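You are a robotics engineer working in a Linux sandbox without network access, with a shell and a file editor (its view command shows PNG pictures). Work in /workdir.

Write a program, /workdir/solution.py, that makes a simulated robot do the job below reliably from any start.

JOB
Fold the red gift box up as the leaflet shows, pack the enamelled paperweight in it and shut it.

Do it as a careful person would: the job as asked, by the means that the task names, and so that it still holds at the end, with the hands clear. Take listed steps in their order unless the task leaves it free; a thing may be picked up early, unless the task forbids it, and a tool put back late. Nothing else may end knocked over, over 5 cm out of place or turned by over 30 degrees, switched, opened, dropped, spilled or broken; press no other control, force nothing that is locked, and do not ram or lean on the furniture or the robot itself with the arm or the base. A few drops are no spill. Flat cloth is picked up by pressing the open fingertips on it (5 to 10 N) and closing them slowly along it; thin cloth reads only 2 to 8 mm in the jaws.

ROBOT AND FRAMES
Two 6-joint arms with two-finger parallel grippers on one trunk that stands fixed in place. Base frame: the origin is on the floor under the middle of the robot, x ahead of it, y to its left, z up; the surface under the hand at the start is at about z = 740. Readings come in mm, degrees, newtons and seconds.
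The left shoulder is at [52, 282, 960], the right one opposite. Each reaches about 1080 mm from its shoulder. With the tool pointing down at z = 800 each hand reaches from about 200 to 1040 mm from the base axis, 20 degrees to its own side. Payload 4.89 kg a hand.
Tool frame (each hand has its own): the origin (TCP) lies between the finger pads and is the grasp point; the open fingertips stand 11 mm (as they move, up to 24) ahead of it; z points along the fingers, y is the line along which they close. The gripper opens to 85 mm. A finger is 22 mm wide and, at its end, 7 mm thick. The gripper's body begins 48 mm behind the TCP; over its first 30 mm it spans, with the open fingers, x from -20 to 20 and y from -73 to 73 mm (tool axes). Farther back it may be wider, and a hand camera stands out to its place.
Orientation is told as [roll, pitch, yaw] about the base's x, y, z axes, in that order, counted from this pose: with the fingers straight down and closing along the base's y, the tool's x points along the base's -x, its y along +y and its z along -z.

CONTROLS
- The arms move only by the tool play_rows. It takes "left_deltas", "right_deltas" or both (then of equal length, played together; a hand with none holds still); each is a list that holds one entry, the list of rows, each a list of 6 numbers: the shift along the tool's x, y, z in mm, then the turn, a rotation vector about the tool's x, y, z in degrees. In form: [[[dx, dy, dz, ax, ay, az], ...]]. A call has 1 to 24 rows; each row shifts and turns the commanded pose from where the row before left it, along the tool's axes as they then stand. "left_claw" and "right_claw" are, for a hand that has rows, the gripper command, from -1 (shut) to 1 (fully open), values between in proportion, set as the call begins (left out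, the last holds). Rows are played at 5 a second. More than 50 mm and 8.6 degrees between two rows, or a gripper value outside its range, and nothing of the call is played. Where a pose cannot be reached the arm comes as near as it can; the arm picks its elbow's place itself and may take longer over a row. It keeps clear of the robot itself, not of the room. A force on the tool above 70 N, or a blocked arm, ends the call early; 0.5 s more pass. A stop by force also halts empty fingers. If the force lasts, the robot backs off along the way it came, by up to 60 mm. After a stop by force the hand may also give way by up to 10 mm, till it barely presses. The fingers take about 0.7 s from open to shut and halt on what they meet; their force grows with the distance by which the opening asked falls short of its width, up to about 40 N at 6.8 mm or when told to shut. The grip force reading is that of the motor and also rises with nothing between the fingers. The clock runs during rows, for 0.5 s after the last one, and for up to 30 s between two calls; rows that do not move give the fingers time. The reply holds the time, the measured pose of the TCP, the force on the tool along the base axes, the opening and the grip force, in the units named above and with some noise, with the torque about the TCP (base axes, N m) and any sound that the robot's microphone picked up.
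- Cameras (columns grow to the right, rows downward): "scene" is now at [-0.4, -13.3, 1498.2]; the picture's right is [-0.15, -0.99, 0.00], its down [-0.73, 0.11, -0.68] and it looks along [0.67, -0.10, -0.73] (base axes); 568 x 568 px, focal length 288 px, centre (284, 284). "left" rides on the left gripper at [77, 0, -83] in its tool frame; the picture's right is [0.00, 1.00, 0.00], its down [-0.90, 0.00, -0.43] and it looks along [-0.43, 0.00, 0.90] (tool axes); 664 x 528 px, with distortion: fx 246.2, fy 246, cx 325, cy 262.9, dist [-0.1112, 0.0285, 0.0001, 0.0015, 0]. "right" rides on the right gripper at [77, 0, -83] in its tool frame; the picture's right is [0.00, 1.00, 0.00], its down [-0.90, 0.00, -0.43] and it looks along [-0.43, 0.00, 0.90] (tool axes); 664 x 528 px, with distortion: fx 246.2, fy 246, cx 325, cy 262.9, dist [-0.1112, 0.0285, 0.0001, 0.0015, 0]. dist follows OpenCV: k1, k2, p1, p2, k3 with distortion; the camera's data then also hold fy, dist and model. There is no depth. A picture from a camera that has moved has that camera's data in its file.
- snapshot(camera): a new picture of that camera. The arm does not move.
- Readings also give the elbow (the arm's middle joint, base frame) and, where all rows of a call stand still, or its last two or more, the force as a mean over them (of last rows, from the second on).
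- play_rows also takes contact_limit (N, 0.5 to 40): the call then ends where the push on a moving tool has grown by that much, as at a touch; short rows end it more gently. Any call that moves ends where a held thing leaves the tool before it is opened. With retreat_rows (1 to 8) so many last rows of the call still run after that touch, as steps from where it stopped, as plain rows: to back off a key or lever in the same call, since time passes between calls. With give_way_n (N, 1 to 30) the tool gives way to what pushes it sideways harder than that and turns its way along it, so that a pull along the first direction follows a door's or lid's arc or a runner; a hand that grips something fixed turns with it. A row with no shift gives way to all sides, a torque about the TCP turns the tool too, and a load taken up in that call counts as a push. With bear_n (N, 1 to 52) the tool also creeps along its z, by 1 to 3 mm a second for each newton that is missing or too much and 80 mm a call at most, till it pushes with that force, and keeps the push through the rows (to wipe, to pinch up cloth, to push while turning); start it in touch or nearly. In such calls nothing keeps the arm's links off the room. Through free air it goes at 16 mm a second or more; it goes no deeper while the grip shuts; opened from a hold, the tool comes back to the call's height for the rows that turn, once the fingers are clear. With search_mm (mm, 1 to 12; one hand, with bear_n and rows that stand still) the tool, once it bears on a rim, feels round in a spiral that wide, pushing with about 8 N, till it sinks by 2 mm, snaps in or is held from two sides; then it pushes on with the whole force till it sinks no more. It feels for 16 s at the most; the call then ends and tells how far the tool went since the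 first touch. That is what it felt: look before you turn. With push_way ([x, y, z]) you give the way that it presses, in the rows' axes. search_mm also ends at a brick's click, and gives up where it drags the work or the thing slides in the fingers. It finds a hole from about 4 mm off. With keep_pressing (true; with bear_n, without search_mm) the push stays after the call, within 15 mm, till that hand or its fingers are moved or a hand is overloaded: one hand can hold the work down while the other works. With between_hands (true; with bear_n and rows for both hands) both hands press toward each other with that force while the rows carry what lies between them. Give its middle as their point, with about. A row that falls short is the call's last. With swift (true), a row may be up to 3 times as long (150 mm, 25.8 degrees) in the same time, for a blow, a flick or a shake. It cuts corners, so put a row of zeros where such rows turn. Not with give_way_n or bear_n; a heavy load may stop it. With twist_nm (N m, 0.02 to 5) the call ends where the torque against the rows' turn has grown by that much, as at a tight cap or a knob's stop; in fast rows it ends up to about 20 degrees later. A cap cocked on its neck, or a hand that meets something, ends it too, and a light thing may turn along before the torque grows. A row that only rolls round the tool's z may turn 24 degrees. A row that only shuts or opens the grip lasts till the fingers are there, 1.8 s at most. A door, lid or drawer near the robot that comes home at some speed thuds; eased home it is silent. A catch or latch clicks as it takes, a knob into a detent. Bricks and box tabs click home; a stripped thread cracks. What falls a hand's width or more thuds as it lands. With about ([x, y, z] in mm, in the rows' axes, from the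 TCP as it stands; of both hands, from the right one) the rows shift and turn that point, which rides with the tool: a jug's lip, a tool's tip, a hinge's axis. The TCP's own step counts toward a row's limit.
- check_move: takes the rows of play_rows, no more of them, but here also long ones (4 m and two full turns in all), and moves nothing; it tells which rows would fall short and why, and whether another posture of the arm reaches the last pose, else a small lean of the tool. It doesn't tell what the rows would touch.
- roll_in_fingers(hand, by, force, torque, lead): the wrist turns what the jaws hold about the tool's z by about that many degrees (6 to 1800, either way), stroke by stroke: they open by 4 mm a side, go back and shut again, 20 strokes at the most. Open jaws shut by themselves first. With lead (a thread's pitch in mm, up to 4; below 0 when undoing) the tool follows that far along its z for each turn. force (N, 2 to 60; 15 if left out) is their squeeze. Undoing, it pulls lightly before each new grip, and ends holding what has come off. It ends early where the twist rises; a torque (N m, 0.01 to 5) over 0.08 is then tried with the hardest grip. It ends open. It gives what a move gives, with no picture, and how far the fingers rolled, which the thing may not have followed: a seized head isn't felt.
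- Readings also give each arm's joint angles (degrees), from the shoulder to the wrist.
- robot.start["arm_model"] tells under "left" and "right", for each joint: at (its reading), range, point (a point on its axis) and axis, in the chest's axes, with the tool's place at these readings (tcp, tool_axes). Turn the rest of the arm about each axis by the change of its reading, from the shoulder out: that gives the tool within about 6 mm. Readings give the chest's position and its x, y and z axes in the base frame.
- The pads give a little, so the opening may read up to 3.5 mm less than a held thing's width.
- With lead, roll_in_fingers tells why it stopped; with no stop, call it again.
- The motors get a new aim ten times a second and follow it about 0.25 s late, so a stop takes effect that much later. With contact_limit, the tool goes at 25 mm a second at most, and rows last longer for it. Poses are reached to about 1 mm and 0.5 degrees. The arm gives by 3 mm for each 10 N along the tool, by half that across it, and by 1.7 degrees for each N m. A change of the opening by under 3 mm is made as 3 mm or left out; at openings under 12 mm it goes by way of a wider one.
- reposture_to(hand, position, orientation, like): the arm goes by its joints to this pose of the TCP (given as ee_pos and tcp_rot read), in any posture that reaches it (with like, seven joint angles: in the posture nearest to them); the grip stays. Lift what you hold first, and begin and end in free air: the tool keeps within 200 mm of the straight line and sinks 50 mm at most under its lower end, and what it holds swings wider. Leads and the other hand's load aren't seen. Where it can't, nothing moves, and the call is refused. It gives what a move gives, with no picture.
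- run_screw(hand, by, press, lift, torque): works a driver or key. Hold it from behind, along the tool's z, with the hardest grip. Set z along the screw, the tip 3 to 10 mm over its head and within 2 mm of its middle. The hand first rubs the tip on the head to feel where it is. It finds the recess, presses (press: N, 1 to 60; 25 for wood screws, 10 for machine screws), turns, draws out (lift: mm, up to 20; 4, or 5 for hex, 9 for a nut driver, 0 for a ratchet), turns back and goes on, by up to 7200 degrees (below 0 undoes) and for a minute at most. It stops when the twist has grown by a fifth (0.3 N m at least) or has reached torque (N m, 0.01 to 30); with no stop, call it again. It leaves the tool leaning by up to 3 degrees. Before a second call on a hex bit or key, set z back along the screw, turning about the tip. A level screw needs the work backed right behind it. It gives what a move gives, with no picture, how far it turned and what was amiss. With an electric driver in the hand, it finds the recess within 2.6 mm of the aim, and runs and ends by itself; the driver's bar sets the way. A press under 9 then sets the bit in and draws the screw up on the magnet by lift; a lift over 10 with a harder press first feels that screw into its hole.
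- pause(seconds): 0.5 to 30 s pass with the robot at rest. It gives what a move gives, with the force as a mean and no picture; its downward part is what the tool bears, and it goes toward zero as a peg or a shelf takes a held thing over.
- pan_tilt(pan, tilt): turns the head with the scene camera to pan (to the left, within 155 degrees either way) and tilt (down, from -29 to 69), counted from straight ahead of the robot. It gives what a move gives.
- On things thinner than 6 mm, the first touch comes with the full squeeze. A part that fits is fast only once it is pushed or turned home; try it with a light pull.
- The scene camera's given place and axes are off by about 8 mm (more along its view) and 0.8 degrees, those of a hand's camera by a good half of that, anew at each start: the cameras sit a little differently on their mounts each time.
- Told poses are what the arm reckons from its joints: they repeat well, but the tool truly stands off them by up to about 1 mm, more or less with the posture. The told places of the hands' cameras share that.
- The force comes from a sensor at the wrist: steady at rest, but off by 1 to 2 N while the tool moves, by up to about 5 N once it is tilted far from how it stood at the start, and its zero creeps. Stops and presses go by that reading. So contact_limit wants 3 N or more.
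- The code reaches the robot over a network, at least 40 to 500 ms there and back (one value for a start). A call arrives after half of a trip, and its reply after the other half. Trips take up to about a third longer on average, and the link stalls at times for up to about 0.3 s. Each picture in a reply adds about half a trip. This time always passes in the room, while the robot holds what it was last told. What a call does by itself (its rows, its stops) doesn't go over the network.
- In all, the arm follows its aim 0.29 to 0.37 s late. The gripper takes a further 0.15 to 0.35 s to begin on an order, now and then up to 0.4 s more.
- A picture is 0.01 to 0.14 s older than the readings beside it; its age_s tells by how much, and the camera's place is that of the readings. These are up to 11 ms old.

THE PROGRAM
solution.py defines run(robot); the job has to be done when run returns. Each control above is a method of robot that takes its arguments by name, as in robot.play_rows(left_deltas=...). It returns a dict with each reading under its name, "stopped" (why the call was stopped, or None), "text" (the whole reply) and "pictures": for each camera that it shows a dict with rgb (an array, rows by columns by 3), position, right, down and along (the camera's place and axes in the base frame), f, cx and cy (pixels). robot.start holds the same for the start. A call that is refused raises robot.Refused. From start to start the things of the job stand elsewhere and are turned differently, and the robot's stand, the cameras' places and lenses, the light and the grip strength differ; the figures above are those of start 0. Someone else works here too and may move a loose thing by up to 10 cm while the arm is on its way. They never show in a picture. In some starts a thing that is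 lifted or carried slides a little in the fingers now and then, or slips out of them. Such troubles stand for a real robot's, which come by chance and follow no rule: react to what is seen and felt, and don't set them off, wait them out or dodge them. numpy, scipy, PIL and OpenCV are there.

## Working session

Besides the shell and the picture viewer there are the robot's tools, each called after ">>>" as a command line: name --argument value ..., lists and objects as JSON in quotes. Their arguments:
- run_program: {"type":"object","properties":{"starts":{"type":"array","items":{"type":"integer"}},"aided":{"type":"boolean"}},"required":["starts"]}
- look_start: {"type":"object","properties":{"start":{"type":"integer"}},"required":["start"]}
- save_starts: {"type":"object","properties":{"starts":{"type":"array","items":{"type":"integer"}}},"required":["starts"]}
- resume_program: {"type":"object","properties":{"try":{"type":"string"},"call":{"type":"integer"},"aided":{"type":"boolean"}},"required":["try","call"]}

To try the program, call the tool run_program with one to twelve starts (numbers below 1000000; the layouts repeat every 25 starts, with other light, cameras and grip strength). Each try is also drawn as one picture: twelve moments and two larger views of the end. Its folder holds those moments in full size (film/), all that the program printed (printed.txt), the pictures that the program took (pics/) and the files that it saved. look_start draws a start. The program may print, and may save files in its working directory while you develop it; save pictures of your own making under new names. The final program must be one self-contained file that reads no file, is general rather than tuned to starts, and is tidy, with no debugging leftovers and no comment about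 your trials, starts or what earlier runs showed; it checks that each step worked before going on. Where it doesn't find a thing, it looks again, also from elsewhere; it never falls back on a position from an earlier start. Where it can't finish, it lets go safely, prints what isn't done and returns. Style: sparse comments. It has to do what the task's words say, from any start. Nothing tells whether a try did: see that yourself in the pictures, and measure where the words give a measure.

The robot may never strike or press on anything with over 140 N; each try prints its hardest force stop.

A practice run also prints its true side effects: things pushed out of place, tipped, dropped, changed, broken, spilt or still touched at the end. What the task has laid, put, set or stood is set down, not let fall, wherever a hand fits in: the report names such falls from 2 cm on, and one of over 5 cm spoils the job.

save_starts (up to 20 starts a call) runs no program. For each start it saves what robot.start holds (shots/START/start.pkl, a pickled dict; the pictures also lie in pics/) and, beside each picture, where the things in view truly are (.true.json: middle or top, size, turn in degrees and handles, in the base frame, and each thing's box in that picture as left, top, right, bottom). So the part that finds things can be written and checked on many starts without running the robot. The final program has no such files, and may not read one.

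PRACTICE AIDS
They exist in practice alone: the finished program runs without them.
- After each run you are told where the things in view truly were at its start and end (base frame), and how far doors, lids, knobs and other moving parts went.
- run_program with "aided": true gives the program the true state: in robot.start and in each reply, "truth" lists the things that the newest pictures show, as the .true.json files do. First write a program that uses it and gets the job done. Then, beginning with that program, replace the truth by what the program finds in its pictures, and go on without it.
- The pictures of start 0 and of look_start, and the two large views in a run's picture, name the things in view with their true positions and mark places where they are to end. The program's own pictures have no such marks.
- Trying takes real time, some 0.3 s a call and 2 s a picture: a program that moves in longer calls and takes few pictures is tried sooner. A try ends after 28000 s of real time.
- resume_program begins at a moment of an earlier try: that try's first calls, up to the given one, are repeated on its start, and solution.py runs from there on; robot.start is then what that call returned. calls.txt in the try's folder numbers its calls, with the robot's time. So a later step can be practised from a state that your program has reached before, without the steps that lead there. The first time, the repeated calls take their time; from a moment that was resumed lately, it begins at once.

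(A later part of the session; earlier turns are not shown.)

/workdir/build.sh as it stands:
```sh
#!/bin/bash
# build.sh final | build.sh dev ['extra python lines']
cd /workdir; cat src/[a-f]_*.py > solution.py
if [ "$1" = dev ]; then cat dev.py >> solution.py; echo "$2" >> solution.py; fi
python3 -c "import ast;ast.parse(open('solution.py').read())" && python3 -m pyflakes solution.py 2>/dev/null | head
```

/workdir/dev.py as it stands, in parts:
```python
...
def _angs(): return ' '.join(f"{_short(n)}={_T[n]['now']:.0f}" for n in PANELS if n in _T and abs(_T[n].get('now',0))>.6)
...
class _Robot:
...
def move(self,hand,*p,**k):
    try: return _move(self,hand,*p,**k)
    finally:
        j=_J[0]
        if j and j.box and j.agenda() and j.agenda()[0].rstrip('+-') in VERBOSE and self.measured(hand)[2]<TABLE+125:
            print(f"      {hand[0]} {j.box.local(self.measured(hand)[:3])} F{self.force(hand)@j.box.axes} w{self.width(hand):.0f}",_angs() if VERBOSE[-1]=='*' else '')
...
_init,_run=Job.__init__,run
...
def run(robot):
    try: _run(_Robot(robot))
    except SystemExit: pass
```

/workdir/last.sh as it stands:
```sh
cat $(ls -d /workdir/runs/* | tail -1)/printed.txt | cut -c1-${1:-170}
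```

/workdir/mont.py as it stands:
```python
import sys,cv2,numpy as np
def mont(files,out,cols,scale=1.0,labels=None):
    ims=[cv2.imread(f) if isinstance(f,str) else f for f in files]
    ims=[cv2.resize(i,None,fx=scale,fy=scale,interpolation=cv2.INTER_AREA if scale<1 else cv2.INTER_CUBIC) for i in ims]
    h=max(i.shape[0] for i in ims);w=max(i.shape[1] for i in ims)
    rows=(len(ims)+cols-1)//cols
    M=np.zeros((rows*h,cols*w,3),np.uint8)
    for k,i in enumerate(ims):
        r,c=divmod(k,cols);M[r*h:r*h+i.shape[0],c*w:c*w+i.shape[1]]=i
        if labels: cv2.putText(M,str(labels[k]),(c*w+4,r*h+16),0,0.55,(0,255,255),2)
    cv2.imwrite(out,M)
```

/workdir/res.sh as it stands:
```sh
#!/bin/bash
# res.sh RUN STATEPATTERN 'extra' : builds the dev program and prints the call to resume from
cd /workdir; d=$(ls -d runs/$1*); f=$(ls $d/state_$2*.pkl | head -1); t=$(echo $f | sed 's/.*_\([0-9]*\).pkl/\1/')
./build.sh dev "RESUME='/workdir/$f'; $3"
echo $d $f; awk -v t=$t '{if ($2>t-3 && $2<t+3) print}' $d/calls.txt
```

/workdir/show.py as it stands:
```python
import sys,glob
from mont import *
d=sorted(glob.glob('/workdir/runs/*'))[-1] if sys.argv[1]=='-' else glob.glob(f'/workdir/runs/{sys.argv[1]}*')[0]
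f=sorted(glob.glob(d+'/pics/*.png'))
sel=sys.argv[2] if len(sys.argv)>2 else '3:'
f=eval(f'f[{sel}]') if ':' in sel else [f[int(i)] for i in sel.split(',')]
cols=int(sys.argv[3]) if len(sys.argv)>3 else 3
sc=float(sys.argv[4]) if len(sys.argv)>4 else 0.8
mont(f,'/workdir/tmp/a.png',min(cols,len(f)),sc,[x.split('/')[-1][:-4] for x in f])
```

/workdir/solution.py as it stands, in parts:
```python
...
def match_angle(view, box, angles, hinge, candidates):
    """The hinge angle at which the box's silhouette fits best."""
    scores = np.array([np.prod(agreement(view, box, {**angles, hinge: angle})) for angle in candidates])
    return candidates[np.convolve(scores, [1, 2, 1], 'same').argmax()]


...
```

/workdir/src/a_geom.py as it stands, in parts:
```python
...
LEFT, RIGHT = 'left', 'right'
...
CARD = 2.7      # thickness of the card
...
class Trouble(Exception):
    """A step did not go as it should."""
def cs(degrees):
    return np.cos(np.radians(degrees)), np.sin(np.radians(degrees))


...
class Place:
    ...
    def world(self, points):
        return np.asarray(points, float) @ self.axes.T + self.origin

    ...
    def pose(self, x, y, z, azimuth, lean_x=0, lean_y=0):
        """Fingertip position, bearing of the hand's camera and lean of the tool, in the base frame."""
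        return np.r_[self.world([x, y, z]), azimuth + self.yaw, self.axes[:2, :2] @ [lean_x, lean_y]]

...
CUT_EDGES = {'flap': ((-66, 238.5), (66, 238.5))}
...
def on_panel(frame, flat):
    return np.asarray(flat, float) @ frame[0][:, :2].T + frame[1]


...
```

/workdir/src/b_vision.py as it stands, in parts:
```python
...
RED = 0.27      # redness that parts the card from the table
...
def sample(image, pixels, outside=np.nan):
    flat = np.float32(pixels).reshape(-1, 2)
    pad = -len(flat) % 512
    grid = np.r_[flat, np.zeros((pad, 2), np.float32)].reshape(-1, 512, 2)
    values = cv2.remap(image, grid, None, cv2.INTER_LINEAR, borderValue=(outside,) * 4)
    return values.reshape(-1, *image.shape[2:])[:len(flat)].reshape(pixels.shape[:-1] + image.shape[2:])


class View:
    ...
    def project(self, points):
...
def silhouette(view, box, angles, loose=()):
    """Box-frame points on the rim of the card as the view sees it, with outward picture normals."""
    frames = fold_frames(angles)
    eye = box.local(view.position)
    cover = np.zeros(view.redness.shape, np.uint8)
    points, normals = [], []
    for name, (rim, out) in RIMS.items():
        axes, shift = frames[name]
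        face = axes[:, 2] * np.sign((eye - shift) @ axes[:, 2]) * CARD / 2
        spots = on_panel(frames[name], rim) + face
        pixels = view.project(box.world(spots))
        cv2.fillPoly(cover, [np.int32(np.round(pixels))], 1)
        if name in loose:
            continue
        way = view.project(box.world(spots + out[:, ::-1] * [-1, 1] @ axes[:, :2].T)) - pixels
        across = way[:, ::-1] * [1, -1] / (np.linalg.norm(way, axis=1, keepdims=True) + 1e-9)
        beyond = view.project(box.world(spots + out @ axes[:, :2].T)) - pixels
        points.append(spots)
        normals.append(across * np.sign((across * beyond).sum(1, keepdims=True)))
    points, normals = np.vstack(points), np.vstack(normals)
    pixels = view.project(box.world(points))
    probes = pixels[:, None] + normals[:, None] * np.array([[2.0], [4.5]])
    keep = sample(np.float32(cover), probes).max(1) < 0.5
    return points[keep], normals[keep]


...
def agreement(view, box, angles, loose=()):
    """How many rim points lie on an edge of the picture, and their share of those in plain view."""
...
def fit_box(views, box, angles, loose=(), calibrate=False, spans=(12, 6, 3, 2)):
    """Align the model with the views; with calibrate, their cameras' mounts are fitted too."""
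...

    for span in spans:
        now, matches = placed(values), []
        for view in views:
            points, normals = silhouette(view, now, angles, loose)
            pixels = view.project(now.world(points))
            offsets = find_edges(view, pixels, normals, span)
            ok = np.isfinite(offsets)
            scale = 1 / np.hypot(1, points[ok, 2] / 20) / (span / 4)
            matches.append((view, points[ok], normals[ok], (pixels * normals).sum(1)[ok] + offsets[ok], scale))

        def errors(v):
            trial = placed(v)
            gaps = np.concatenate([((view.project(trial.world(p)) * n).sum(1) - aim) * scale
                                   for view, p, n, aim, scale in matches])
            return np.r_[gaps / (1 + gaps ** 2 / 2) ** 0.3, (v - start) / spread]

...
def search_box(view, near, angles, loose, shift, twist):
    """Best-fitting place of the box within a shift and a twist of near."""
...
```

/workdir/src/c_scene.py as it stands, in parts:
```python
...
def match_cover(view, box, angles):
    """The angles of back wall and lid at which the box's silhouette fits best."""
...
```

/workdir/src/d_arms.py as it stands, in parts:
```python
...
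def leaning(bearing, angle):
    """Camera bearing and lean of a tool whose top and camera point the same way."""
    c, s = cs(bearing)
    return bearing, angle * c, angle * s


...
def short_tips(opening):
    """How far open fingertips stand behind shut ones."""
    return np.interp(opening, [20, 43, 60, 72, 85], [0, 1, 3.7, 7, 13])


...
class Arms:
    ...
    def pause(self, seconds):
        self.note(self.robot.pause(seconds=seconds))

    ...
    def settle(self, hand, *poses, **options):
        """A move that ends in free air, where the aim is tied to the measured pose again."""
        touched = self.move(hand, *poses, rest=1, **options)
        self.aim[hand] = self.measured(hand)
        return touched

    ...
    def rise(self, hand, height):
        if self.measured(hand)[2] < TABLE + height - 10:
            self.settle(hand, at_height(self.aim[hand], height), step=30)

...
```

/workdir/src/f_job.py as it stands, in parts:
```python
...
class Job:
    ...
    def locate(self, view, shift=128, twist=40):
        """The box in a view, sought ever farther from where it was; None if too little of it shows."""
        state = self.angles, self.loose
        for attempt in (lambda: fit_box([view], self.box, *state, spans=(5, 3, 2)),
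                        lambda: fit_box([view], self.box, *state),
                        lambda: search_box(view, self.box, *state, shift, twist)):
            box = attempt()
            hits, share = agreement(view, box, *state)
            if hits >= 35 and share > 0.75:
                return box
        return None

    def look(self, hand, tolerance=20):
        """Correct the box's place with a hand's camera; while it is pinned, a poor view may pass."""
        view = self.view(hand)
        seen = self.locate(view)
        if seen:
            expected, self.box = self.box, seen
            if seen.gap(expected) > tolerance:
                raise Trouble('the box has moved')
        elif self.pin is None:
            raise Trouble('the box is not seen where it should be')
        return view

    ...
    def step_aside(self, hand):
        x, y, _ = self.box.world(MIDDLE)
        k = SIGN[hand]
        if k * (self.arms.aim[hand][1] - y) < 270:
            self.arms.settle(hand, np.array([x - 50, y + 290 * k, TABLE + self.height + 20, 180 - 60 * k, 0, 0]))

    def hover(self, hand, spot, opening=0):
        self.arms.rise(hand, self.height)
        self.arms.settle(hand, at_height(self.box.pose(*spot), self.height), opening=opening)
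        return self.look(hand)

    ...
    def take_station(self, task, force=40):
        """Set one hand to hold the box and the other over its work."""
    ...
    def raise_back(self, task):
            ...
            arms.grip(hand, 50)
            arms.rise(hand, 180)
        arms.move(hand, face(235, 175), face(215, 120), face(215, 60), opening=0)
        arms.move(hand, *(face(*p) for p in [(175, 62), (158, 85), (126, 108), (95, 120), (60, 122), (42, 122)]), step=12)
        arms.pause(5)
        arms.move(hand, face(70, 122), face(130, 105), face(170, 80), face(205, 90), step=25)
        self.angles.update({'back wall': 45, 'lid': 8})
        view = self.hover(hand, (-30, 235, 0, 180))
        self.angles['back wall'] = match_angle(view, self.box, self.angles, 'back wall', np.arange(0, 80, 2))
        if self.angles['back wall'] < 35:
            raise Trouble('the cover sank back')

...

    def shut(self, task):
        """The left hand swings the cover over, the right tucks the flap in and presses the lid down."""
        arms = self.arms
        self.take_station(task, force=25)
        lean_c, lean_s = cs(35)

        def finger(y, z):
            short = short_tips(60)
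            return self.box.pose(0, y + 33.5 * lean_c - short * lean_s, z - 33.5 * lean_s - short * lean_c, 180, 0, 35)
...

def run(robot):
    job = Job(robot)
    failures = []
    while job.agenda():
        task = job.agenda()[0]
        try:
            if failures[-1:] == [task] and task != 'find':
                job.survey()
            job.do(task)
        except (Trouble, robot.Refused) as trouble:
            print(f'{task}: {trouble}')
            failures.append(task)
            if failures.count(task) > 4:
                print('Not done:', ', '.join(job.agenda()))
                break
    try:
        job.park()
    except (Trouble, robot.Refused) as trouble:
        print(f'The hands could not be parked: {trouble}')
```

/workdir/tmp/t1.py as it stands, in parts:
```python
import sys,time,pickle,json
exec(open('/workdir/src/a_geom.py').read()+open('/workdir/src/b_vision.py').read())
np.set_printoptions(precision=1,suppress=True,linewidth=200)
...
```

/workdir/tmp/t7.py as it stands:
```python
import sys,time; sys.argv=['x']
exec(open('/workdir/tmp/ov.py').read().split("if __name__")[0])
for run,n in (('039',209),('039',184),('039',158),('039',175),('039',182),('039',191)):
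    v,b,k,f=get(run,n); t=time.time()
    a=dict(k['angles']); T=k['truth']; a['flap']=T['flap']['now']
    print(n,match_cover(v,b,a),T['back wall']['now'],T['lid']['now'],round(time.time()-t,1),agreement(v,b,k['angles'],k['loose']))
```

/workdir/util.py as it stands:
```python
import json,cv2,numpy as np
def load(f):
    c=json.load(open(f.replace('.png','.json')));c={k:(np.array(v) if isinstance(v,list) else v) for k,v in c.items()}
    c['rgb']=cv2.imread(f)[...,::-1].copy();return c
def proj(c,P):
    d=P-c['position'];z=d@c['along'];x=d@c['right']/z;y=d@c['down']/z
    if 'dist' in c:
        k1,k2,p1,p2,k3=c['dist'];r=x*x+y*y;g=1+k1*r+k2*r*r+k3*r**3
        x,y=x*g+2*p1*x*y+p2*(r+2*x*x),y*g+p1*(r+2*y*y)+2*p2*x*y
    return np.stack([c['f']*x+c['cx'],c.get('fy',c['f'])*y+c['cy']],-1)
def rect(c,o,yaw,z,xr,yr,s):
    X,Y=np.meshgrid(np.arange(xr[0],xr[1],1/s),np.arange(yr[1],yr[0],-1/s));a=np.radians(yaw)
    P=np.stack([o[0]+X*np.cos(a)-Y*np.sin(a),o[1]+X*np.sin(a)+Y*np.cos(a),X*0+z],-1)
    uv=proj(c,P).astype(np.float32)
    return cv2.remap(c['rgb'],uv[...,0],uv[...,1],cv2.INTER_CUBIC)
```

View /workdir/tmp/a.png

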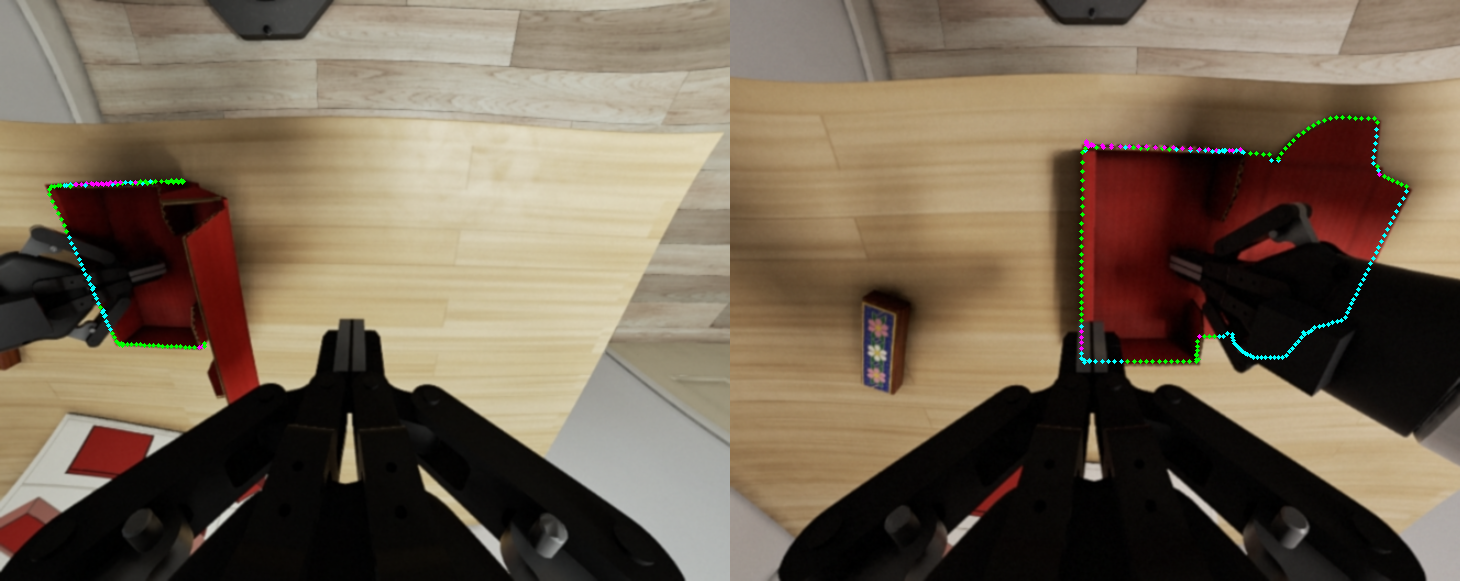

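```bash
cd /workdir && python3 - <<'EOF'
p='src/b_vision.py'; s=open(p).read()
old=s[s.index("        face = axes[:, 2] * np.sign"):s.index("    points, normals = np.vstack(points), np.vstack(normals)")]
new='''        ray = eye - on_panel(frames[name], rim.mean(0))
        facing, scale = ray @ axes[:, 2] / np.linalg.norm(ray), view.focal[0] / np.linalg.norm(ray)
        spots = on_panel(frames[name], rim) + axes[:, 2] * np.sign(facing) * CARD / 2
        pixels = view.project(box.world(spots))
        cv2.fillPoly(cover, [np.int32(np.round(pixels))], 1)
        if name in CUT_EDGES and abs(facing) < 0.12:
            cv2.polylines(cover, [np.int32(np.round(pixels))], True, 1, int(3 * CARD * scale) + 1)
        if name in loose:
            continue
        way = view.project(box.world(spots + out[:, ::-1] * [-1, 1] @ axes[:, :2].T)) - pixels
        size = np.linalg.norm(way, axis=1, keepdims=True) + 1e-9
        across = way[:, ::-1] * [1, -1] / size
        beyond = view.project(box.world(spots + out @ axes[:, :2].T)) - pixels
        plain = size[:, 0] > 0.3 * scale
        points.append(spots[plain])
        normals.append((across * np.sign((across * beyond).sum(1, keepdims=True)))[plain])
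'''
s=s.replace(old,new); open(p,'w').write(s)

p='src/f_job.py'; s=open(p).read()
old=s[s.index("        state = self.angles, self.loose\n"):s.index("    def look(self")]
new='''        state = self.angles, self.loose
        for attempts in (lambda: [fit_box([view], self.box, *state, spans=spans) for spans in ((5, 3, 2), (12, 6, 3, 2))],
                         lambda: [search_box(view, self.box, *state, shift, twist)]):
            (hits, share), box = max(((agreement(view, box, *state), box) for box in attempts()),
                                     key=lambda item: np.prod(item[0]))
            if hits >= 35 and share > 0.75:
                return box
        return None

'''
s=s.replace(old,new)
s=s.replace('''        self.angles['back wall'] = match_angle(view, self.box, self.angles, 'back wall', np.arange(0, 80, 2))
''','''        self.angles['back wall'], self.angles['lid'] = match_cover(view, self.box, self.angles)
''')
old=s[s.index("    def shut(self"):s.index("def run(robot)")]
new='''    def cover_finger(self, y, z):
        """Left hand, open and leaning: its upper finger at (y, z), its lower one behind the back wall."""
        (c, s), short = cs(35), short_tips(60)
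        return self.box.pose(0, y + 33.5 * c - short * s, z - 33.5 * s - short * c, 180, 0, 35)

    def ajar(self, angle):
        c, s = cs(angle)
        return self.cover_finger(6.5, 41 + 50 * s / c + (1.35 + 3.5 * abs(cs(angle - 35)[1])) / c)

    def swing_cover(self):
        def on_lid(wall, lid, out, clear=0):
            (c, s), (c2, s2) = cs(wall), cs(wall + lid)
            off = clear + 1.35 + 3.5 * abs(cs(145 - wall - lid)[1])
            return self.cover_finger(56.5 + 43.1 * c + out * c2 + off * s2, 1.35 + 43.1 * s + out * s2 - off * c2)

        wall, lid = self.angles['back wall'], self.angles['lid']
        self.arms.settle(LEFT, on_lid(wall, lid, 120, 50), on_lid(wall, lid, 88, 20), opening=60)
        path = [(wall, lid, 88), (60, 13, 88), (75, 15, 88), (88, 17, 88), (90, 30, 80), (90, 43, 62)]
        self.arms.move(LEFT, *(on_lid(max(w, wall), max(a, lid), out) for w, a, out in path), self.ajar(42), step=10, rest=1)

    def tuck_flap(self):
        """Push the flap in behind the front wall while the lid comes down; tells whether it stayed there."""
        arms = self.arms

        def face(y, z):
            return self.box.pose(0, y - 10.9, z - 1.5, -90, 0, -8)

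        arms.settle(RIGHT, face(-85, 66), step=15)
        arms.move(LEFT, self.ajar(30), step=6, rest=1)
        arms.move(RIGHT, *(face(*p) for p in [(-70, 66), (-66, 63), (-62, 58), (-56, 54), (-50, 52), (-43.5, 51.5)]), step=4, rest=1)
        arms.move(LEFT, *map(self.ajar, (25, 20, 16, 12)), step=2, rest=2)
        arms.move(RIGHT, face(-56, 54), face(-62, 90), step=10)
        arms.move(RIGHT, self.box.pose(0, -62, 105, 180))
        view = self.view(RIGHT)
        overhang = sample(view.redness, view.project(self.box.world(np.linspace([-70, -65, 45], [-15, -65, 45], 20))))
        return np.median(overhang) < RED

    def shut(self, task):
        """The left hand swings the cover over, the right tucks the flap in and presses the lid down."""
        arms = self.arms
        self.take_station(task, force=25)
        self.swing_cover()
        self.pin = None
        arms.settle(RIGHT, self.box.pose(0, -70, 62, *leaning(-90, 30)), step=15)
        for _ in range(3):
            if self.angles['back wall'] + self.angles['lid'] > 160 or self.tuck_flap():
                break
            arms.move(RIGHT, self.box.pose(0, -110, 105, -90, 0, -8))
            arms.move(LEFT, self.ajar(42), step=6)
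        else:
            self.leave_cover(42)
            raise Trouble('the flap will not go in')
        arms.move(LEFT, self.ajar(8), step=2)
        arms.settle(RIGHT, self.box.pose(0, -62, 105, -90, 0, -8), self.box.pose(0, -38, 70, -90, 0, -8))
        arms.move(RIGHT, self.box.pose(0, -36, 48, -90, 0, -8), step=3, rest=3)
        arms.move(RIGHT, self.box.pose(0, -38, 60, -90, 0, -8), self.box.pose(0, -80, 130, -90, 0, -8), step=15)
        self.angles['flap'] = 90
        self.leave_cover(8)
        if self.angles['back wall'] + self.angles['lid'] < 174:
            self.angles['flap'] = 50
            raise Trouble('the lid stands open')

    def leave_cover(self, angle):
        """Take the left hand off the lid and see where that comes to rest."""
        for y, z, step in ((8, 8, 5), (120, 110, 20)):
            self.arms.move(LEFT, self.ajar(angle) + np.r_[self.box.axes @ [0, y, z], 0, 0, 0], step=step)
        self.arms.rise(LEFT, self.height)
        self.step_aside(LEFT)
        self.arms.pause(3)
        view = self.hover(RIGHT, (-70, -40, 0, 180), opening=85)
        self.angles['back wall'], self.angles['lid'] = match_cover(view, self.box, self.angles)


'''
s=s.replace(old,new); open(p,'w').write(s)
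EOF
python3 tmp/t7.py; python3 tmp/ov.py 039 158,44 | cut -c1-120; ./res.sh 039 shut "VERBOSE=('shut','*')"
```

```text
209 [48 48] 49.2 48.6 0.4 (np.int64(88), np.float64(0.9361702127659575))
184 [36 22] 46.3 4.9 0.4 (np.int64(71), np.float64(0.8987341772151899))
158 [44  9] 46.6 5.0 0.4 (np.int64(36), np.float64(0.9473684210526315))
175 [42  7] 46.3 4.9 0.4 (np.int64(49), np.float64(0.8032786885245902))
182 [46  4] 46.3 4.9 0.4 (np.int64(53), np.float64(0.9814814814814815))
191 [44  7] 46.3 4.9 0.4 (np.int64(76), np.float64(0.987012987012987))
/workdir/runs/039_start4/pics/359_left.png (np.int64(36), np.float64(0.9473684210526315)) {'side+': 90, 'side-': 90, 'fr
/workdir/runs/039_start4/pics/237_right.png (np.int64(76), np.float64(0.926829268292683)) {'side+': 90, 'side-': 90, 'fr
[1.8 3.5 0. ] 0.3 (np.int64(65), np.float64(0.7142857142857143))
[1.8 3.5 0. ] 0.3 (np.int64(65), np.float64(0.7142857142857143))
runs/039_start4 runs/039_start4/state_shut_771.pkl
331 769.2 s play_rows
332 770.6 s play_rows
333 771.0 s snapshot
```

```bash
cd /workdir && python3 - <<'EOF'
p='src/b_vision.py'; s=open(p).read()
s=s.replace("scale = 1 / np.hypot(1, points[ok, 2] / 20) / (span / 4)","scale = 1 / np.hypot(1, points[ok, 2] / 45) / (span / 4)")
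open(p,'w').write(s)
EOF
python3 tmp/ov.py 039 158,44 | cut -c1-120; ./res.sh 039 shut "VERBOSE=('shut','*')" >/dev/null
```

```text
/workdir/runs/039_start4/pics/359_left.png (np.int64(36), np.float64(0.9473684210526315)) {'side+': 90, 'side-': 90, 'fr
/workdir/runs/039_start4/pics/237_right.png (np.int64(76), np.float64(0.926829268292683)) {'side+': 90, 'side-': 90, 'fr
[ 2.3 -0.8  0. ] 0.5 (np.int64(72), np.float64(0.7741935483870968))
[ 2.4 -0.8  0. ] 0.6 (np.int64(72), np.float64(0.7741935483870968))
```

>>> resume_program --try "039_start4" --call 332 --aided true

```text
start 4: the program ran to its end; ended at 853 s after 33 calls; force stops 0; side effects: none; picture: runs/040_start4/film.png
truly, at the start (base frame, mm): red gift box middle [720.0, 64.0, 741.0], turned -113.0 degrees; enamelled paperweight middle [793.0, -244.0, 751.0], turned -22.0 degrees; red gift box inside top [722.0, 63.0, 743.0], turned -113.0 degrees; red gift box left front ear middle [690.0, 199.0, 741.0], turned to -0.0 degrees (shut 90.0, open 0.0); red gift box inner wall middle [602.0, 113.0, 741.0], turned to 0.0 degrees (shut 90.0, open 0.0); red gift box wall top middle [625.0, 104.0, 741.0], turned to -0.0 degrees (shut 90.0, open 0.0); red gift box front wall middle [648.0, 94.0, 741.0], turned to -0.0 degrees (shut 90.0, open 0.0); red gift box left side middle [764.0, 168.0, 741.0], turned to 0.0 degrees (shut 90.0, open 0.0); red gift box left back ear middle [835.0, 138.0, 741.0], turned to 0.0 degrees (shut 90.0, open 0.0); red gift box right front ear middle [602.0, -9.0, 741.0], turned to -0.0 degrees (shut 90.0, open 0.0); red gift box back wall middle [792.0, 33.0, 741.0], turned to -0.0 degrees (shut 90.0, open 0.0); red gift box right side middle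 [676.0, -41.0, 741.0], turned to 0.0 degrees (shut 90.0, open 0.0); red gift box right back ear middle [748.0, -70.0, 741.0], turned to 0.0 degrees (shut 90.0, open 0.0); red gift box right lid wing middle [822.0, -90.0, 741.0], turned to 0.0 degrees (shut 90.0, open 0.0); red gift box left lid wing middle [902.0, 99.0, 741.0], turned to 0.0 degrees (shut 90.0, open 0.0); red gift box lid middle [860.0, 5.0, 741.0], turned to -0.0 degrees (shut 90.0, open 0.0)
truly, at the end (base frame, mm): red gift box middle [692.0, 37.0, 741.0], turned 0.0 degrees; enamelled paperweight middle [692.0, 37.0, 754.0], turned 0.0 degrees
truly, parts that move: red gift box left front ear turns from 90 (shut) to 0 (open) degrees: -0 at the start, -0 to 93.8 on the way, 89.5 at the end; red gift box inner wall turns from 90 (shut) to 0 (open) degrees: 0 at the start, -0.9 to 108.7 on the way, 95.4 at the end; red gift box wall top turns from 90 (shut) to 0 (open) degrees: -0 at the start, -0.4 to 98.4 on the way, 83.6 at the end; red gift box front wall turns from 90 (shut) to 0 (open) degrees: -0 at the start, -0 to 90.7 on the way, 89.3 at the end; red gift box left side turns from 90 (shut) to 0 (open) degrees: 0 at the start, 0 to 90.7 on the way, 89.6 at the end; red gift box left back ear turns from 90 (shut) to 0 (open) degrees: 0 at the start, 0 to 92.3 on the way, 89.3 at the end; red gift box right front ear turns from 90 (shut) to 0 (open) degrees: -0 at the start, -0 to 93.4 on the way, 89.5 at the end; red gift box back wall turns from 90 (shut) to 0 (open) degrees: -0 at the start, -0.9 to 90.7 on the way, 87 at the end
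  0.2  0.7] w0 fw=89 wt=83 iw=96 bw=46 l=5 fl=58 s+=90 fe+=90 be+=93 w+=93 s-=90 fe-=90 be-=92 w-=91
      r [ -0.3 -57.8  48.9] F[-1.3  0.1  0.9] w0 fw=89 wt=83 iw=96 bw=46 l=5 fl=58 s+=90 fe+=90 be+=93 w+=93 s-=90 fe-=90 be-=92 w-=91
      r [ -0.3 -57.8  43.8] F[-6.3 -0.6 20.8] w0 fw=89 wt=84 iw=96 bw=46 l=5 fl=58 s+=90 fe+=90 be+=93 w+=93 s-=90 fe-=90 be-=92 w-=91
      r [ -0.4 -57.7  43.7] F[-4.7 -1.  26.4] w0 fw=89 wt=84 iw=96 bw=46 l=5 fl=58 s+=90 fe+=90 be+=93 w+=93 s-=90 fe-=90 be-=92 w-=91
      l [ -0.1 187.   63.1] F[ 0.9  2.5 -1.8] w61 fw=89 wt=84 iw=96 bw=46 l=5 fl=58 s+=90 fe+=90 be+=93 w+=93 s-=90 fe-=90 be-=92 w-=91
      l [-0.  32.5 65.6] F[ 1.   3.8 -0.7] w61 fw=90 wt=84 iw=96 bw=91 l=47 fl=57 s+=90 fe+=90 be+=93 w+=93 s-=90 fe-=90 be-=92 w-=91
      r [ -1.4 -69.3  50.4] F[-1.1  0.4  0.5] w0 fw=89 wt=84 iw=96 bw=91 l=46 fl=57 s+=90 fe+=90 be+=93 w+=93 s-=90 fe-=90 be-=92 w-=91
      r [  0.  -96.3  64.8] F[-0.7 -0.7  0.3] w0 fw=89 wt=84 iw=96 bw=91 l=46 fl=57 s+=90 fe+=90 be+=93 w+=93 s-=90 fe-=90 be-=92 w-=91
      l [ 0.8 31.9 50. ] F[0.8 1.3 2.1] w61 fw=89 wt=84 iw=96 bw=91 l=58 fl=57 s+=90 fe+=90 be+=93 w+=93 s-=90 fe-=90 be-=92 w-=91
      r [  0.4 -56.2  48.8] F[ 1.3 -5.3  0.4] w0 fw=89 wt=84 iw=96 bw=89 l=56 fl=95 s+=90 fe+=90 be+=93 w+=93 s-=90 fe-=90 be-=92 w-=91
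      l [ 0.8 32.5 34.8] F[0.7 4.1 5. ] w61 fw=89 wt=84 iw=95 bw=86 l=80 fl=102 s+=90 fe+=90 be+=91 w+=93 s-=90 fe-=90 be-=90 w-=91
      r [  0.2 -73.   88. ] F[-0.7 -0.5 -0.1] w0 fw=89 wt=84 iw=95 bw=86 l=81 fl=92 s+=90 fe+=90 be+=89 w+=93 s-=90 fe-=90 be-=89 w-=91
      r [  0.1 -61.6 104.7] F[-0.5 -0.7 -0.1] w0 fw=89 wt=84 iw=95 bw=86 l=81 fl=92 s+=90 fe+=90 be+=89 w+=92 s-=90 fe-=90 be-=89 w-=91
      l [ 0.4 31.8 29.8] F[0.6 0.3 2.8] w61 fw=89 wt=84 iw=95 bw=86 l=85 fl=91 s+=90 fe+=90 be+=89 w+=92 s-=90 fe-=90 be-=89 w-=90
      r [  0.2 -37.3  70.2] F[-0.1 -0.1  0.4] w0 fw=89 wt=84 iw=95 bw=86 l=86 fl=91 s+=90 fe+=90 be+=89 w+=92 s-=90 fe-=90 be-=89 w-=90
      r [  0.3 -36.5  47.3] F[-0.2 -0.7  1.2] w0 fw=89 wt=84 iw=95 bw=87 l=93 fl=87 s+=90 fe+=90 be+=89 w+=92 s-=90 fe-=90 be-=89 w-=90
      l [ 0.3 40.1 36.3] F[ 0.7  1.5 -2.2] w61 fw=89 wt=84 iw=95 bw=87 l=93 fl=87 s+=90 fe+=90 be+=89 w+=92 s-=90 fe-=90 be-=89 w-=90
* shut [770.6-845] box[693.  36.]1 est l=96 | true fw=89 wt=84 iw=95 bw=87 l=93 fl=87 s+=90 fe+=90 be+=89 w+=92 s-=90 fe-=90 be-=89 w-=90
     r2:81/0.95 d1 err[-0.3 -0.4]1.0 ; l9:73/1.00 d2 err[-0.2  0.2]1.6 ; r31:85/0.90 d4 err[ 0.3 -0.8]0.8
```

View /workdir/runs/040_start4/film.png

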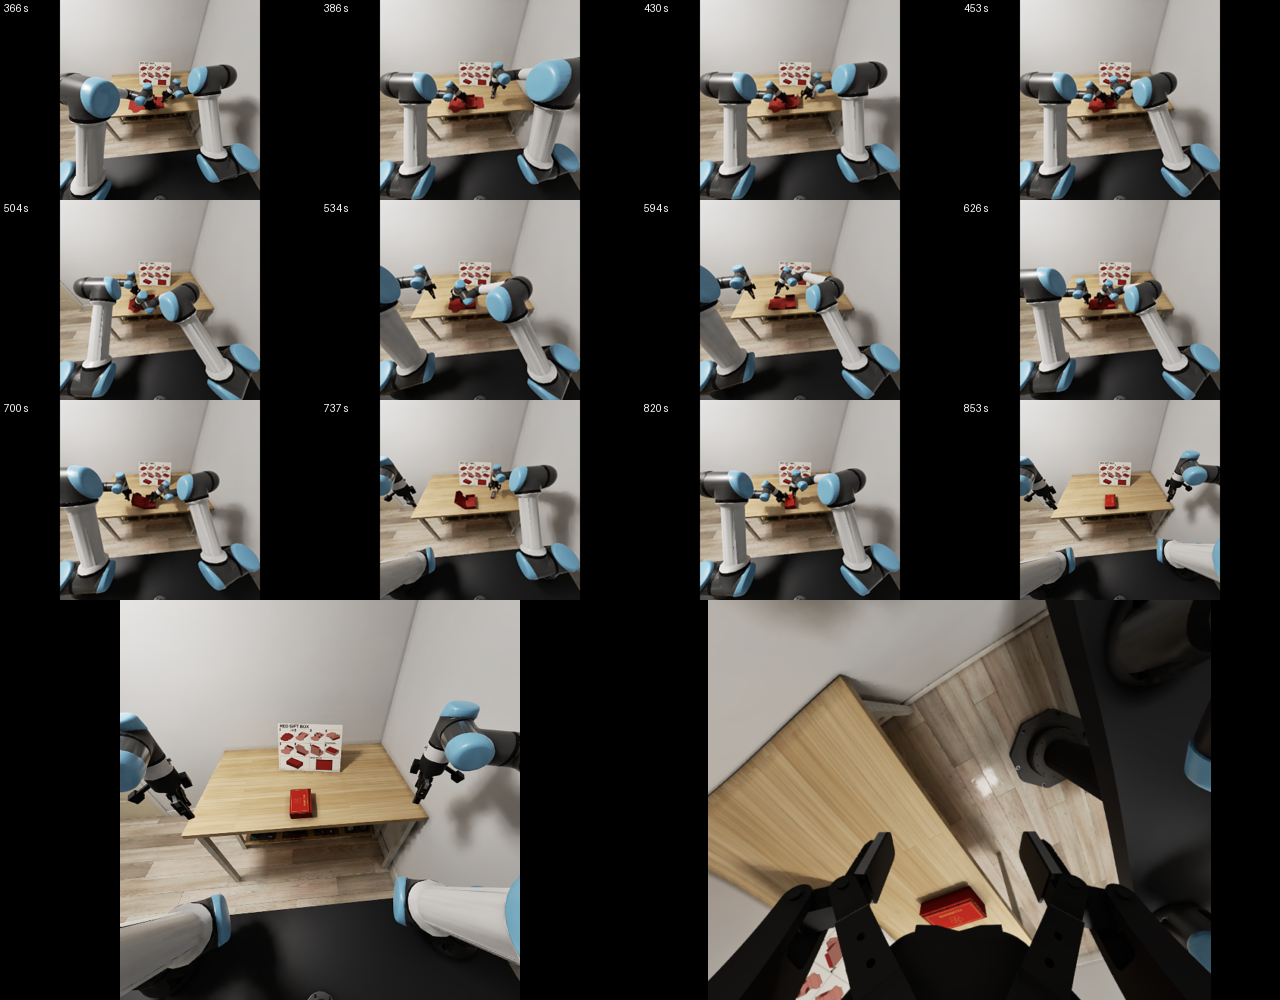

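```bash
cd /workdir && python3 show.py - -2: 2 .9
```

```text
(no output)
```

View /workdir/tmp/a.png

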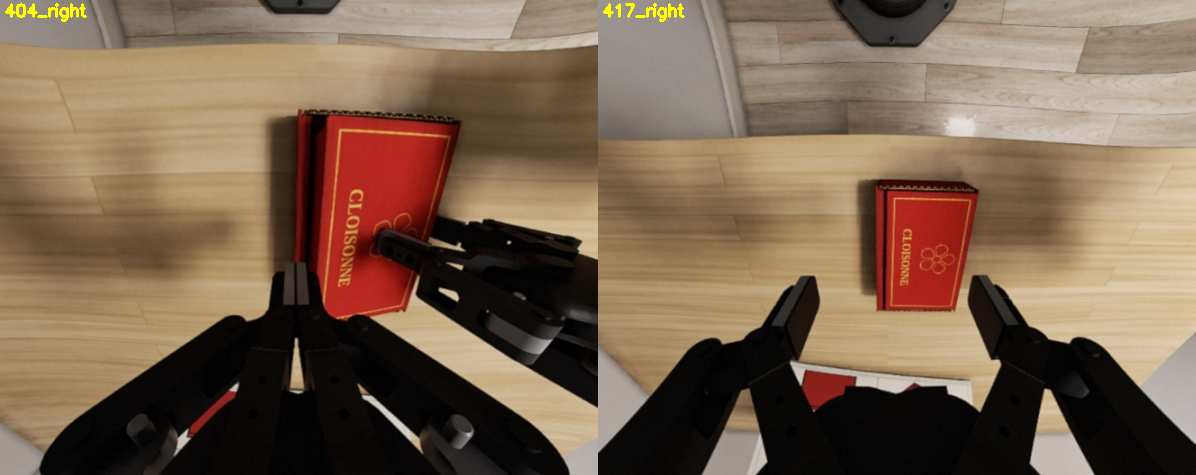

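```bash
cd /workdir && python3 - <<'EOF'
s=open('dev.py').read()
s=s.replace("_T = {}\n","""_T = {}
_print=print; _NOTES=[]
def print(*a,**k):
    with open('log.txt','a') as f: _print(*a,**k,file=f)
    t=' '.join(map(str,a))
    if t and not t.startswith((' ','*','got')): _NOTES.append(t[:70])
""",1)
s=s.replace("""    try: _run(_Robot(robot))
    except SystemExit: pass""","""    try: _run(_Robot(robot))
    except SystemExit: pass
    except Exception: print(traceback.format_exc()); _print(traceback.format_exc()[-500:])
    _print(' | '.join(_NOTES)); _print(_angs())""")
open('dev.py','w').write(s)
open('last.sh','w').write('''d=$(ls -d /workdir/runs/${1}* | tail -1); cut -c1-${2:-200} $d/log.txt\n''')
EOF
./build.sh dev ""
```

```text
(no output)
```

>>> run_program --starts '[7,9,12,16]' --aided true

```text
start 7: the program ran to its end; ended at 883 s after 452 calls; force stops 0; side effects: none; picture: runs/041_start7/film.png
truly, at the start (base frame, mm): red gift box middle [831.0, 141.0, 741.0], turned 7.0 degrees; enamelled paperweight middle [805.0, -236.0, 751.0], turned 108.0 degrees; red gift box inside top [830.0, 143.0, 743.0], turned 7.0 degrees; red gift box left back ear middle [709.0, 204.0, 741.0], turned to 0.0 degrees (shut 90.0, open 0.0); red gift box left lid wing middle [710.0, 281.0, 741.0], turned to 0.0 degrees (shut 90.0, open 0.0); red gift box left side middle [718.0, 127.0, 741.0], turned to 0.0 degrees (shut 90.0, open 0.0); red gift box inner wall middle [846.0, 14.0, 741.0], turned to -0.0 degrees (shut 90.0, open 0.0); red gift box left front ear middle [728.0, 47.0, 741.0], turned to -0.0 degrees (shut 90.0, open 0.0); red gift box wall top middle [843.0, 39.0, 741.0], turned to -0.0 degrees (shut 90.0, open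 0.0)
truly, at the end (base frame, mm): red gift box middle [698.0, 63.0, 741.0], turned -5.0 degrees; enamelled paperweight middle [772.0, -128.0, 751.0], turned 132.0 degrees; red gift box inside top [698.0, 64.0, 743.0], turned -5.0 degrees; red gift box left lid wing middle [620.0, 181.0, 823.0], turned to 90.4 degrees (shut 90.0, open 0.0); red gift box lid flap middle [710.0, 214.0, 866.0], turned to 56.0 degrees (shut 90.0, open 0.0); red gift box lid middle [707.0, 183.0, 811.0], turned to 0.9 degrees (shut 90.0, open 0.0)
truly, parts that move: red gift box left back ear turns from 90 (shut) to 0 (open) degrees: 0 at the start, -42.7 to 158.2 on the way, 91.7 at the end; red gift box left lid wing turns from 90 (shut) to 0 (open) degrees: 0 at the start, -0.1 to 156.8 on the way, 90.4 at the end; red gift box left side turns from 90 (shut) to 0 (open) degrees: 0 at the start, 0 to 150 on the way, 90.3 at the end; red gift box inner wall turns from 90 (shut) to 0 (open) degrees: -0 at the start, -1 to 108.2 on the way, 96 at the end; red gift box left front ear turns from 90 (shut) to 0 (open) degrees: -0 at the start, -42.7 to 157.1 on the way, 89.6 at the end; red gift box wall top turns from 90 (shut) to 0 (open) degrees: -0 at the start, -0.5 to 98.5 on the way, 83 at the end; red gift box lid turns from 90 (shut) to 0 (open) degrees: -0 at the start, -0.1 to 13.3 on the way, 0.9 at the end; red gift box lid flap turns from 90 (shut) to 0 (open) degrees: 0 at the start, 0 to 97.7 on the way, 56 at the end
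side+: the edge slipped off the fingertip | pack: the box is not seen where it should be | pack: the box is not seen where it should be | pack: the box is not seen where it should be | pack: the box is not seen where it should be | pack: the box is not seen where it should be | Not done: pack, shut
fw=89 wt=83 iw=96 bw=47 l=1 fl=56 s+=90 fe+=90 be+=94 w+=90 s-=90 fe-=90 be-=92 w-=90

start 9: the program ran to its end; ended at 757 s after 355 calls; force stops 0; side effects: none; picture: runs/041_start9/film.png
truly, at the start (base frame, mm): red gift box middle [791.0, 108.0, 741.0], turned 44.0 degrees; enamelled paperweight middle [971.0, -43.0, 751.0], turned -44.0 degrees; red gift box inside top [790.0, 109.0, 743.0], turned 44.0 degrees; red gift box lid flap middle [640.0, 267.0, 741.0], turned to 0.0 degrees (shut 90.0, open 0.0); red gift box lid middle [687.0, 217.0, 741.0], turned to -0.0 degrees (shut 90.0, open 0.0); red gift box left lid wing middle [611.0, 148.0, 741.0], turned to 0.0 degrees (shut 90.0, open 0.0); red gift box right lid wing middle [759.0, 290.0, 741.0], turned to 0.0 degrees (shut 90.0, open 0.0); red gift box back wall middle [737.0, 164.0, 741.0], turned to -0.0 degrees (shut 90.0, open 0.0); red gift box left back ear middle [656.0, 86.0, 741.0], turned to 0.0 degrees (shut 90.0, open 0.0); red gift box left front ear middle [765.0, -28.0, 741.0], turned to -0.0 degrees (shut 90.0, open 0.0); red gift box left side middle [709.0, 30.0, 741.0], turned to 0.0 degrees (shut 90.0, open 0.0); red gift box right back ear middle [819.0, 242.0, 741.0], turned to 0.0 degrees (shut 90.0, open 0.0); red gift box right side middle [873.0, 186.0, 741.0], turned to 0.0 degrees (shut 90.0, open 0.0)
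truly, at the end (base frame, mm): red gift box middle [609.0, 203.0, 741.0], turned 20.0 degrees; enamelled paperweight middle [971.0, -43.0, 751.0], turned -44.0 degrees; red gift box inside top [608.0, 205.0, 743.0], turned 20.0 degrees; red gift box lid flap middle [560.0, 340.0, 869.0], turned to 56.6 degrees (shut 90.0, open 0.0); red gift box left lid wing middle [491.0, 276.0, 824.0], turned to 91.6 degrees (shut 90.0, open 0.0); red gift box lid middle [569.0, 315.0, 813.0], turned to 6.8 degrees (shut 90.0, open 0.0); red gift box right lid wing middle [654.0, 334.0, 824.0], turned to 91.4 degrees (shut 90.0, open 0.0); red gift box left back ear middle [529.0, 230.0, 762.0], turned to 92.2 degrees (shut 90.0, open 0.0); red gift box back wall middle [585.0, 271.0, 757.0], turned to 45.1 degrees (shut 90.0, open 0.0); red gift box left side middle [523.0, 173.0, 763.0], turned to 91.3 degrees (shut 90.0, open 0.0); red gift box right back ear middle [654.0, 275.0, 763.0], turned to 92.1 degrees (shut 90.0, open 0.0); red gift box wall top middle [627.0, 153.0, 785.0], turned to 82.0 degrees (shut 90.0, open 0.0); red gift box left front ear middle [567.0, 131.0, 762.0], turned to 89.6 degrees (shut 90.0, open 0.0); red gift box inner wall middle [626.0, 156.0, 764.0], turned to 97.0 degrees (shut 90.0, open 0.0); red gift box right side middle [695.0, 234.0, 763.0], turned to 90.6 degrees (shut 90.0, open 0.0); red gift box front wall middle [628.0, 150.0, 763.0], turned to 89.4 degrees (shut 90.0, open 0.0)
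truly, parts that move: red gift box lid flap turns from 90 (shut) to 0 (open) degrees: 0 at the start, 0 to 98.8 on the way, 56.6 at the end; red gift box lid turns from 90 (shut) to 0 (open) degrees: -0 at the start, -0.1 to 19.4 on the way, 6.8 at the end; red gift box left lid wing turns from 90 (shut) to 0 (open) degrees: 0 at the start, 0 to 158.6 on the way, 91.6 at the end; red gift box right lid wing turns from 90 (shut) to 0 (open) degrees: 0 at the start, 0 to 158.3 on the way, 91.4 at the end; red gift box back wall turns from 90 (shut) to 0 (open) degrees: -0 at the start, -0.2 to 87.6 on the way, 45.1 at the end; red gift box left back ear turns from 90 (shut) to 0 (open) degrees: 0 at the start, -44.7 to 158.9 on the way, 92.2 at the end; red gift box left front ear turns from 90 (shut) to 0 (open) degrees: -0 at the start, -44.8 to 163.3 on the way, 89.6 at the end; red gift box left side turns from 90 (shut) to 0 (open) degrees: 0 at the start, 0 to 150.5 on the way, 91.3 at the end
pack: left hand out of reach, approached as far as the arm can: row 15 | pack: left hand out of reach, approached as far as the arm can: row 15 | pack: left hand out of reach, approached as far as the arm can: row 15 | pack: left hand out of reach, approached as far as the arm can: row 15 | pack: left hand out of reach, approached as far as the arm can: row 15 | Not done: pack, shut
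fw=89 wt=82 iw=97 bw=45 l=7 fl=57 s+=91 fe+=90 be+=92 w+=91 s-=91 fe-=90 be-=92 w-=92

start 12: the program ran to its end; ended at 353 s after 171 calls; force stops 5, the hardest at 70 N; side effects: none; picture: runs/041_start12/film.png
truly, at the start (base frame, mm): red gift box middle [392.0, 5.0, 741.0], turned 17.0 degrees; enamelled paperweight middle [424.0, -205.0, 751.0], turned -6.0 degrees; red gift box inside top [392.0, 6.0, 743.0], turned 17.0 degrees; box leaflet middle [702.0, 27.0, 873.0], turned -109.0 degrees; red gift box right back ear middle [477.0, 113.0, 741.0], turned to 0.0 degrees (shut 90.0, open 0.0); red gift box right lid wing middle [444.0, 182.0, 741.0], turned to 0.0 degrees (shut 90.0, open 0.0); red gift box right side middle [500.0, 39.0, 741.0], turned to 0.0 degrees (shut 90.0, open 0.0); red gift box inner wall middle [430.0, -117.0, 741.0], turned to -0.0 degrees (shut 90.0, open 0.0); red gift box right front ear middle [524.0, -38.0, 741.0], turned to -0.0 degrees (shut 90.0, open 0.0); red gift box back wall middle [369.0, 80.0, 741.0], turned to -0.0 degrees (shut 90.0, open 0.0); red gift box wall top middle [423.0, -94.0, 741.0], turned to -0.0 degrees (shut 90.0, open 0.0); red gift box lid middle [347.0, 149.0, 741.0], turned to -0.0 degrees (shut 90.0, open 0.0); red gift box lid flap middle [327.0, 215.0, 741.0], turned to 0.0 degrees (shut 90.0, open 0.0); red gift box front wall middle [416.0, -70.0, 741.0], turned to -0.0 degrees (shut 90.0, open 0.0)
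truly, at the end (base frame, mm): red gift box middle [356.0, 106.0, 742.0], turned -10.0 degrees; enamelled paperweight middle [424.0, -205.0, 751.0], turned -6.0 degrees; red gift box inside top [356.0, 107.0, 743.0], turned -10.0 degrees; red gift box lid flap middle [394.0, 322.0, 742.0], turned to 1.1 degrees (shut 90.0, open 0.0); red gift box lid middle [382.0, 255.0, 741.0], turned to 0.0 degrees (shut 90.0, open 0.0); red gift box right lid wing middle [484.0, 239.0, 742.0], turned to 1.5 degrees (shut 90.0, open 0.0); red gift box left lid wing middle [282.0, 275.0, 742.0], turned to 1.4 degrees (shut 90.0, open 0.0); red gift box right back ear middle [468.0, 164.0, 762.0], turned to -13.9 degrees (shut 90.0, open 0.0); red gift box back wall middle [370.0, 183.0, 742.0], turned to -0.0 degrees (shut 90.0, open 0.0); red gift box left back ear middle [273.0, 198.0, 764.0], turned to -20.5 degrees (shut 90.0, open 0.0); red gift box right side middle [449.0, 89.0, 763.0], turned to 81.3 degrees (shut 90.0, open 0.0); red gift box left side middle [268.0, 121.0, 763.0], turned to 94.5 degrees (shut 90.0, open 0.0)
truly, parts that move: red gift box right back ear turns from 90 (shut) to 0 (open) degrees: 0 at the start, -30.1 to 0.1 on the way, -13.9 at the end; red gift box right lid wing turns from 90 (shut) to 0 (open) degrees: 0 at the start, 0 to 1.5 on the way, 1.5 at the end; red gift box right side turns from 90 (shut) to 0 (open) degrees: 0 at the start, 0 to 147.1 on the way, 81.3 at the end; red gift box inner wall turns from 90 (shut) to 0 (open) degrees: -0 at the start, -0 to 1.4 on the way, 1 at the end; red gift box right front ear turns from 90 (shut) to 0 (open) degrees: -0 at the start, -30.2 to 161.9 on the way, 93.8 at the end; red gift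 box back wall turns from 90 (shut) to 0 (open) degrees: -0 at the start, -0.1 to 0.2 on the way, -0 at the end; red gift box wall top turns from 90 (shut) to 0 (open) degrees: -0 at the start, -0 to 1.3 on the way, 0.9 at the end; red gift box lid turns from 90 (shut) to 0 (open) degrees: -0 at the start, -0.1 to 0.2 on the way, 0 at the end
front ear-: stopped in row 15 (left hand): the force on the tool passe | front ear-: stopped in row 15 (left hand): the force on the tool passe | front ear-: stopped in row 13 (left hand): the force on the tool passe | front ear-: stopped in row 13 (left hand): the force on the tool passe | front ear-: stopped in row 14 (left hand): the force on the tool passe | Not done: front ear-, back ear+, back ear-, front wall, wing+, wing-, 
wt=1 iw=1 fl=1 s+=81 fe+=94 be+=-14 w+=2 s-=94 fe-=94 be-=-20 w-=1

start 16: the program ran to its end; ended at 979 s after 464 calls; force stops 0; side effects: none; picture: runs/041_start16/film.png
truly, at the start (base frame, mm): red gift box middle [815.0, 126.0, 741.0], turned 56.0 degrees; enamelled paperweight middle [882.0, -200.0, 751.0], turned 125.0 degrees; red gift box inside top [813.0, 127.0, 743.0], turned 56.0 degrees; red gift box lid flap middle [632.0, 248.0, 741.0], turned to 0.0 degrees (shut 90.0, open 0.0); red gift box lid middle [689.0, 210.0, 741.0], turned to -0.0 degrees (shut 90.0, open 0.0); red gift box right lid wing middle [743.0, 297.0, 741.0], turned to 0.0 degrees (shut 90.0, open 0.0); red gift box left lid wing middle [630.0, 126.0, 741.0], turned to 0.0 degrees (shut 90.0, open 0.0); red gift box back wall middle [750.0, 170.0, 741.0], turned to -0.0 degrees (shut 90.0, open 0.0); red gift box left side middle [752.0, 32.0, 741.0], turned to 0.0 degrees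 (shut 90.0, open 0.0); red gift box right back ear middle [812.0, 263.0, 741.0], turned to 0.0 degrees (shut 90.0, open 0.0); red gift box left front ear middle [819.0, -12.0, 741.0], turned to -0.0 degrees (shut 90.0, open 0.0); red gift box left back ear middle [688.0, 75.0, 741.0], turned to 0.0 degrees (shut 90.0, open 0.0); red gift box right side middle [877.0, 221.0, 741.0], turned to 0.0 degrees (shut 90.0, open 0.0)
truly, at the end (base frame, mm): red gift box middle [751.0, 8.0, 741.0], turned 0.0 degrees; enamelled paperweight middle [883.0, -200.0, 751.0], turned 127.0 degrees; red gift box inside top [751.0, 10.0, 743.0], turned 0.0 degrees; red gift box left lid wing middle [665.0, 116.0, 824.0], turned to 91.2 degrees (shut 90.0, open 0.0); red gift box lid flap middle [752.0, 150.0, 870.0], turned to 58.3 degrees (shut 90.0, open 0.0)
truly, parts that move: red gift box lid flap turns from 90 (shut) to 0 (open) degrees: 0 at the start, 0 to 102.1 on the way, 58.3 at the end; red gift box lid turns from 90 (shut) to 0 (open) degrees: -0 at the start, -0.1 to 24.9 on the way, 10.5 at the end; red gift box right lid wing turns from 90 (shut) to 0 (open) degrees: 0 at the start, 0 to 162.1 on the way, 93.6 at the end; red gift box left lid wing turns from 90 (shut) to 0 (open) degrees: 0 at the start, -0.1 to 157.8 on the way, 91.2 at the end; red gift box back wall turns from 90 (shut) to 0 (open) degrees: -0 at the start, -0.9 to 84.3 on the way, 43.5 at the end; red gift box left side turns from 90 (shut) to 0 (open) degrees: 0 at the start, 0 to 148.9 on the way, 88.7 at the end; red gift box right back ear turns from 90 (shut) to 0 (open) degrees: 0 at the start, -27.9 to 169.3 on the way, 98.6 at the end; red gift box left front ear turns from 90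 (shut) to 0 (open) degrees: -0 at the start, -38.4 to 158 on the way, 89.5 at the end
wing+: the edge slipped off the fingertip | pack: the box is not seen where it should be | pack: the box is not seen where it should be | pack: the box is not seen where it should be | pack: the box is not seen where it should be | pack: the box is not seen where it should be | Not done: pack, shut
fw=89 wt=82 iw=97 bw=44 l=10 fl=58 s+=89 fe+=90 be+=99 w+=94 s-=89 fe-=90 be-=92 w-=91
```

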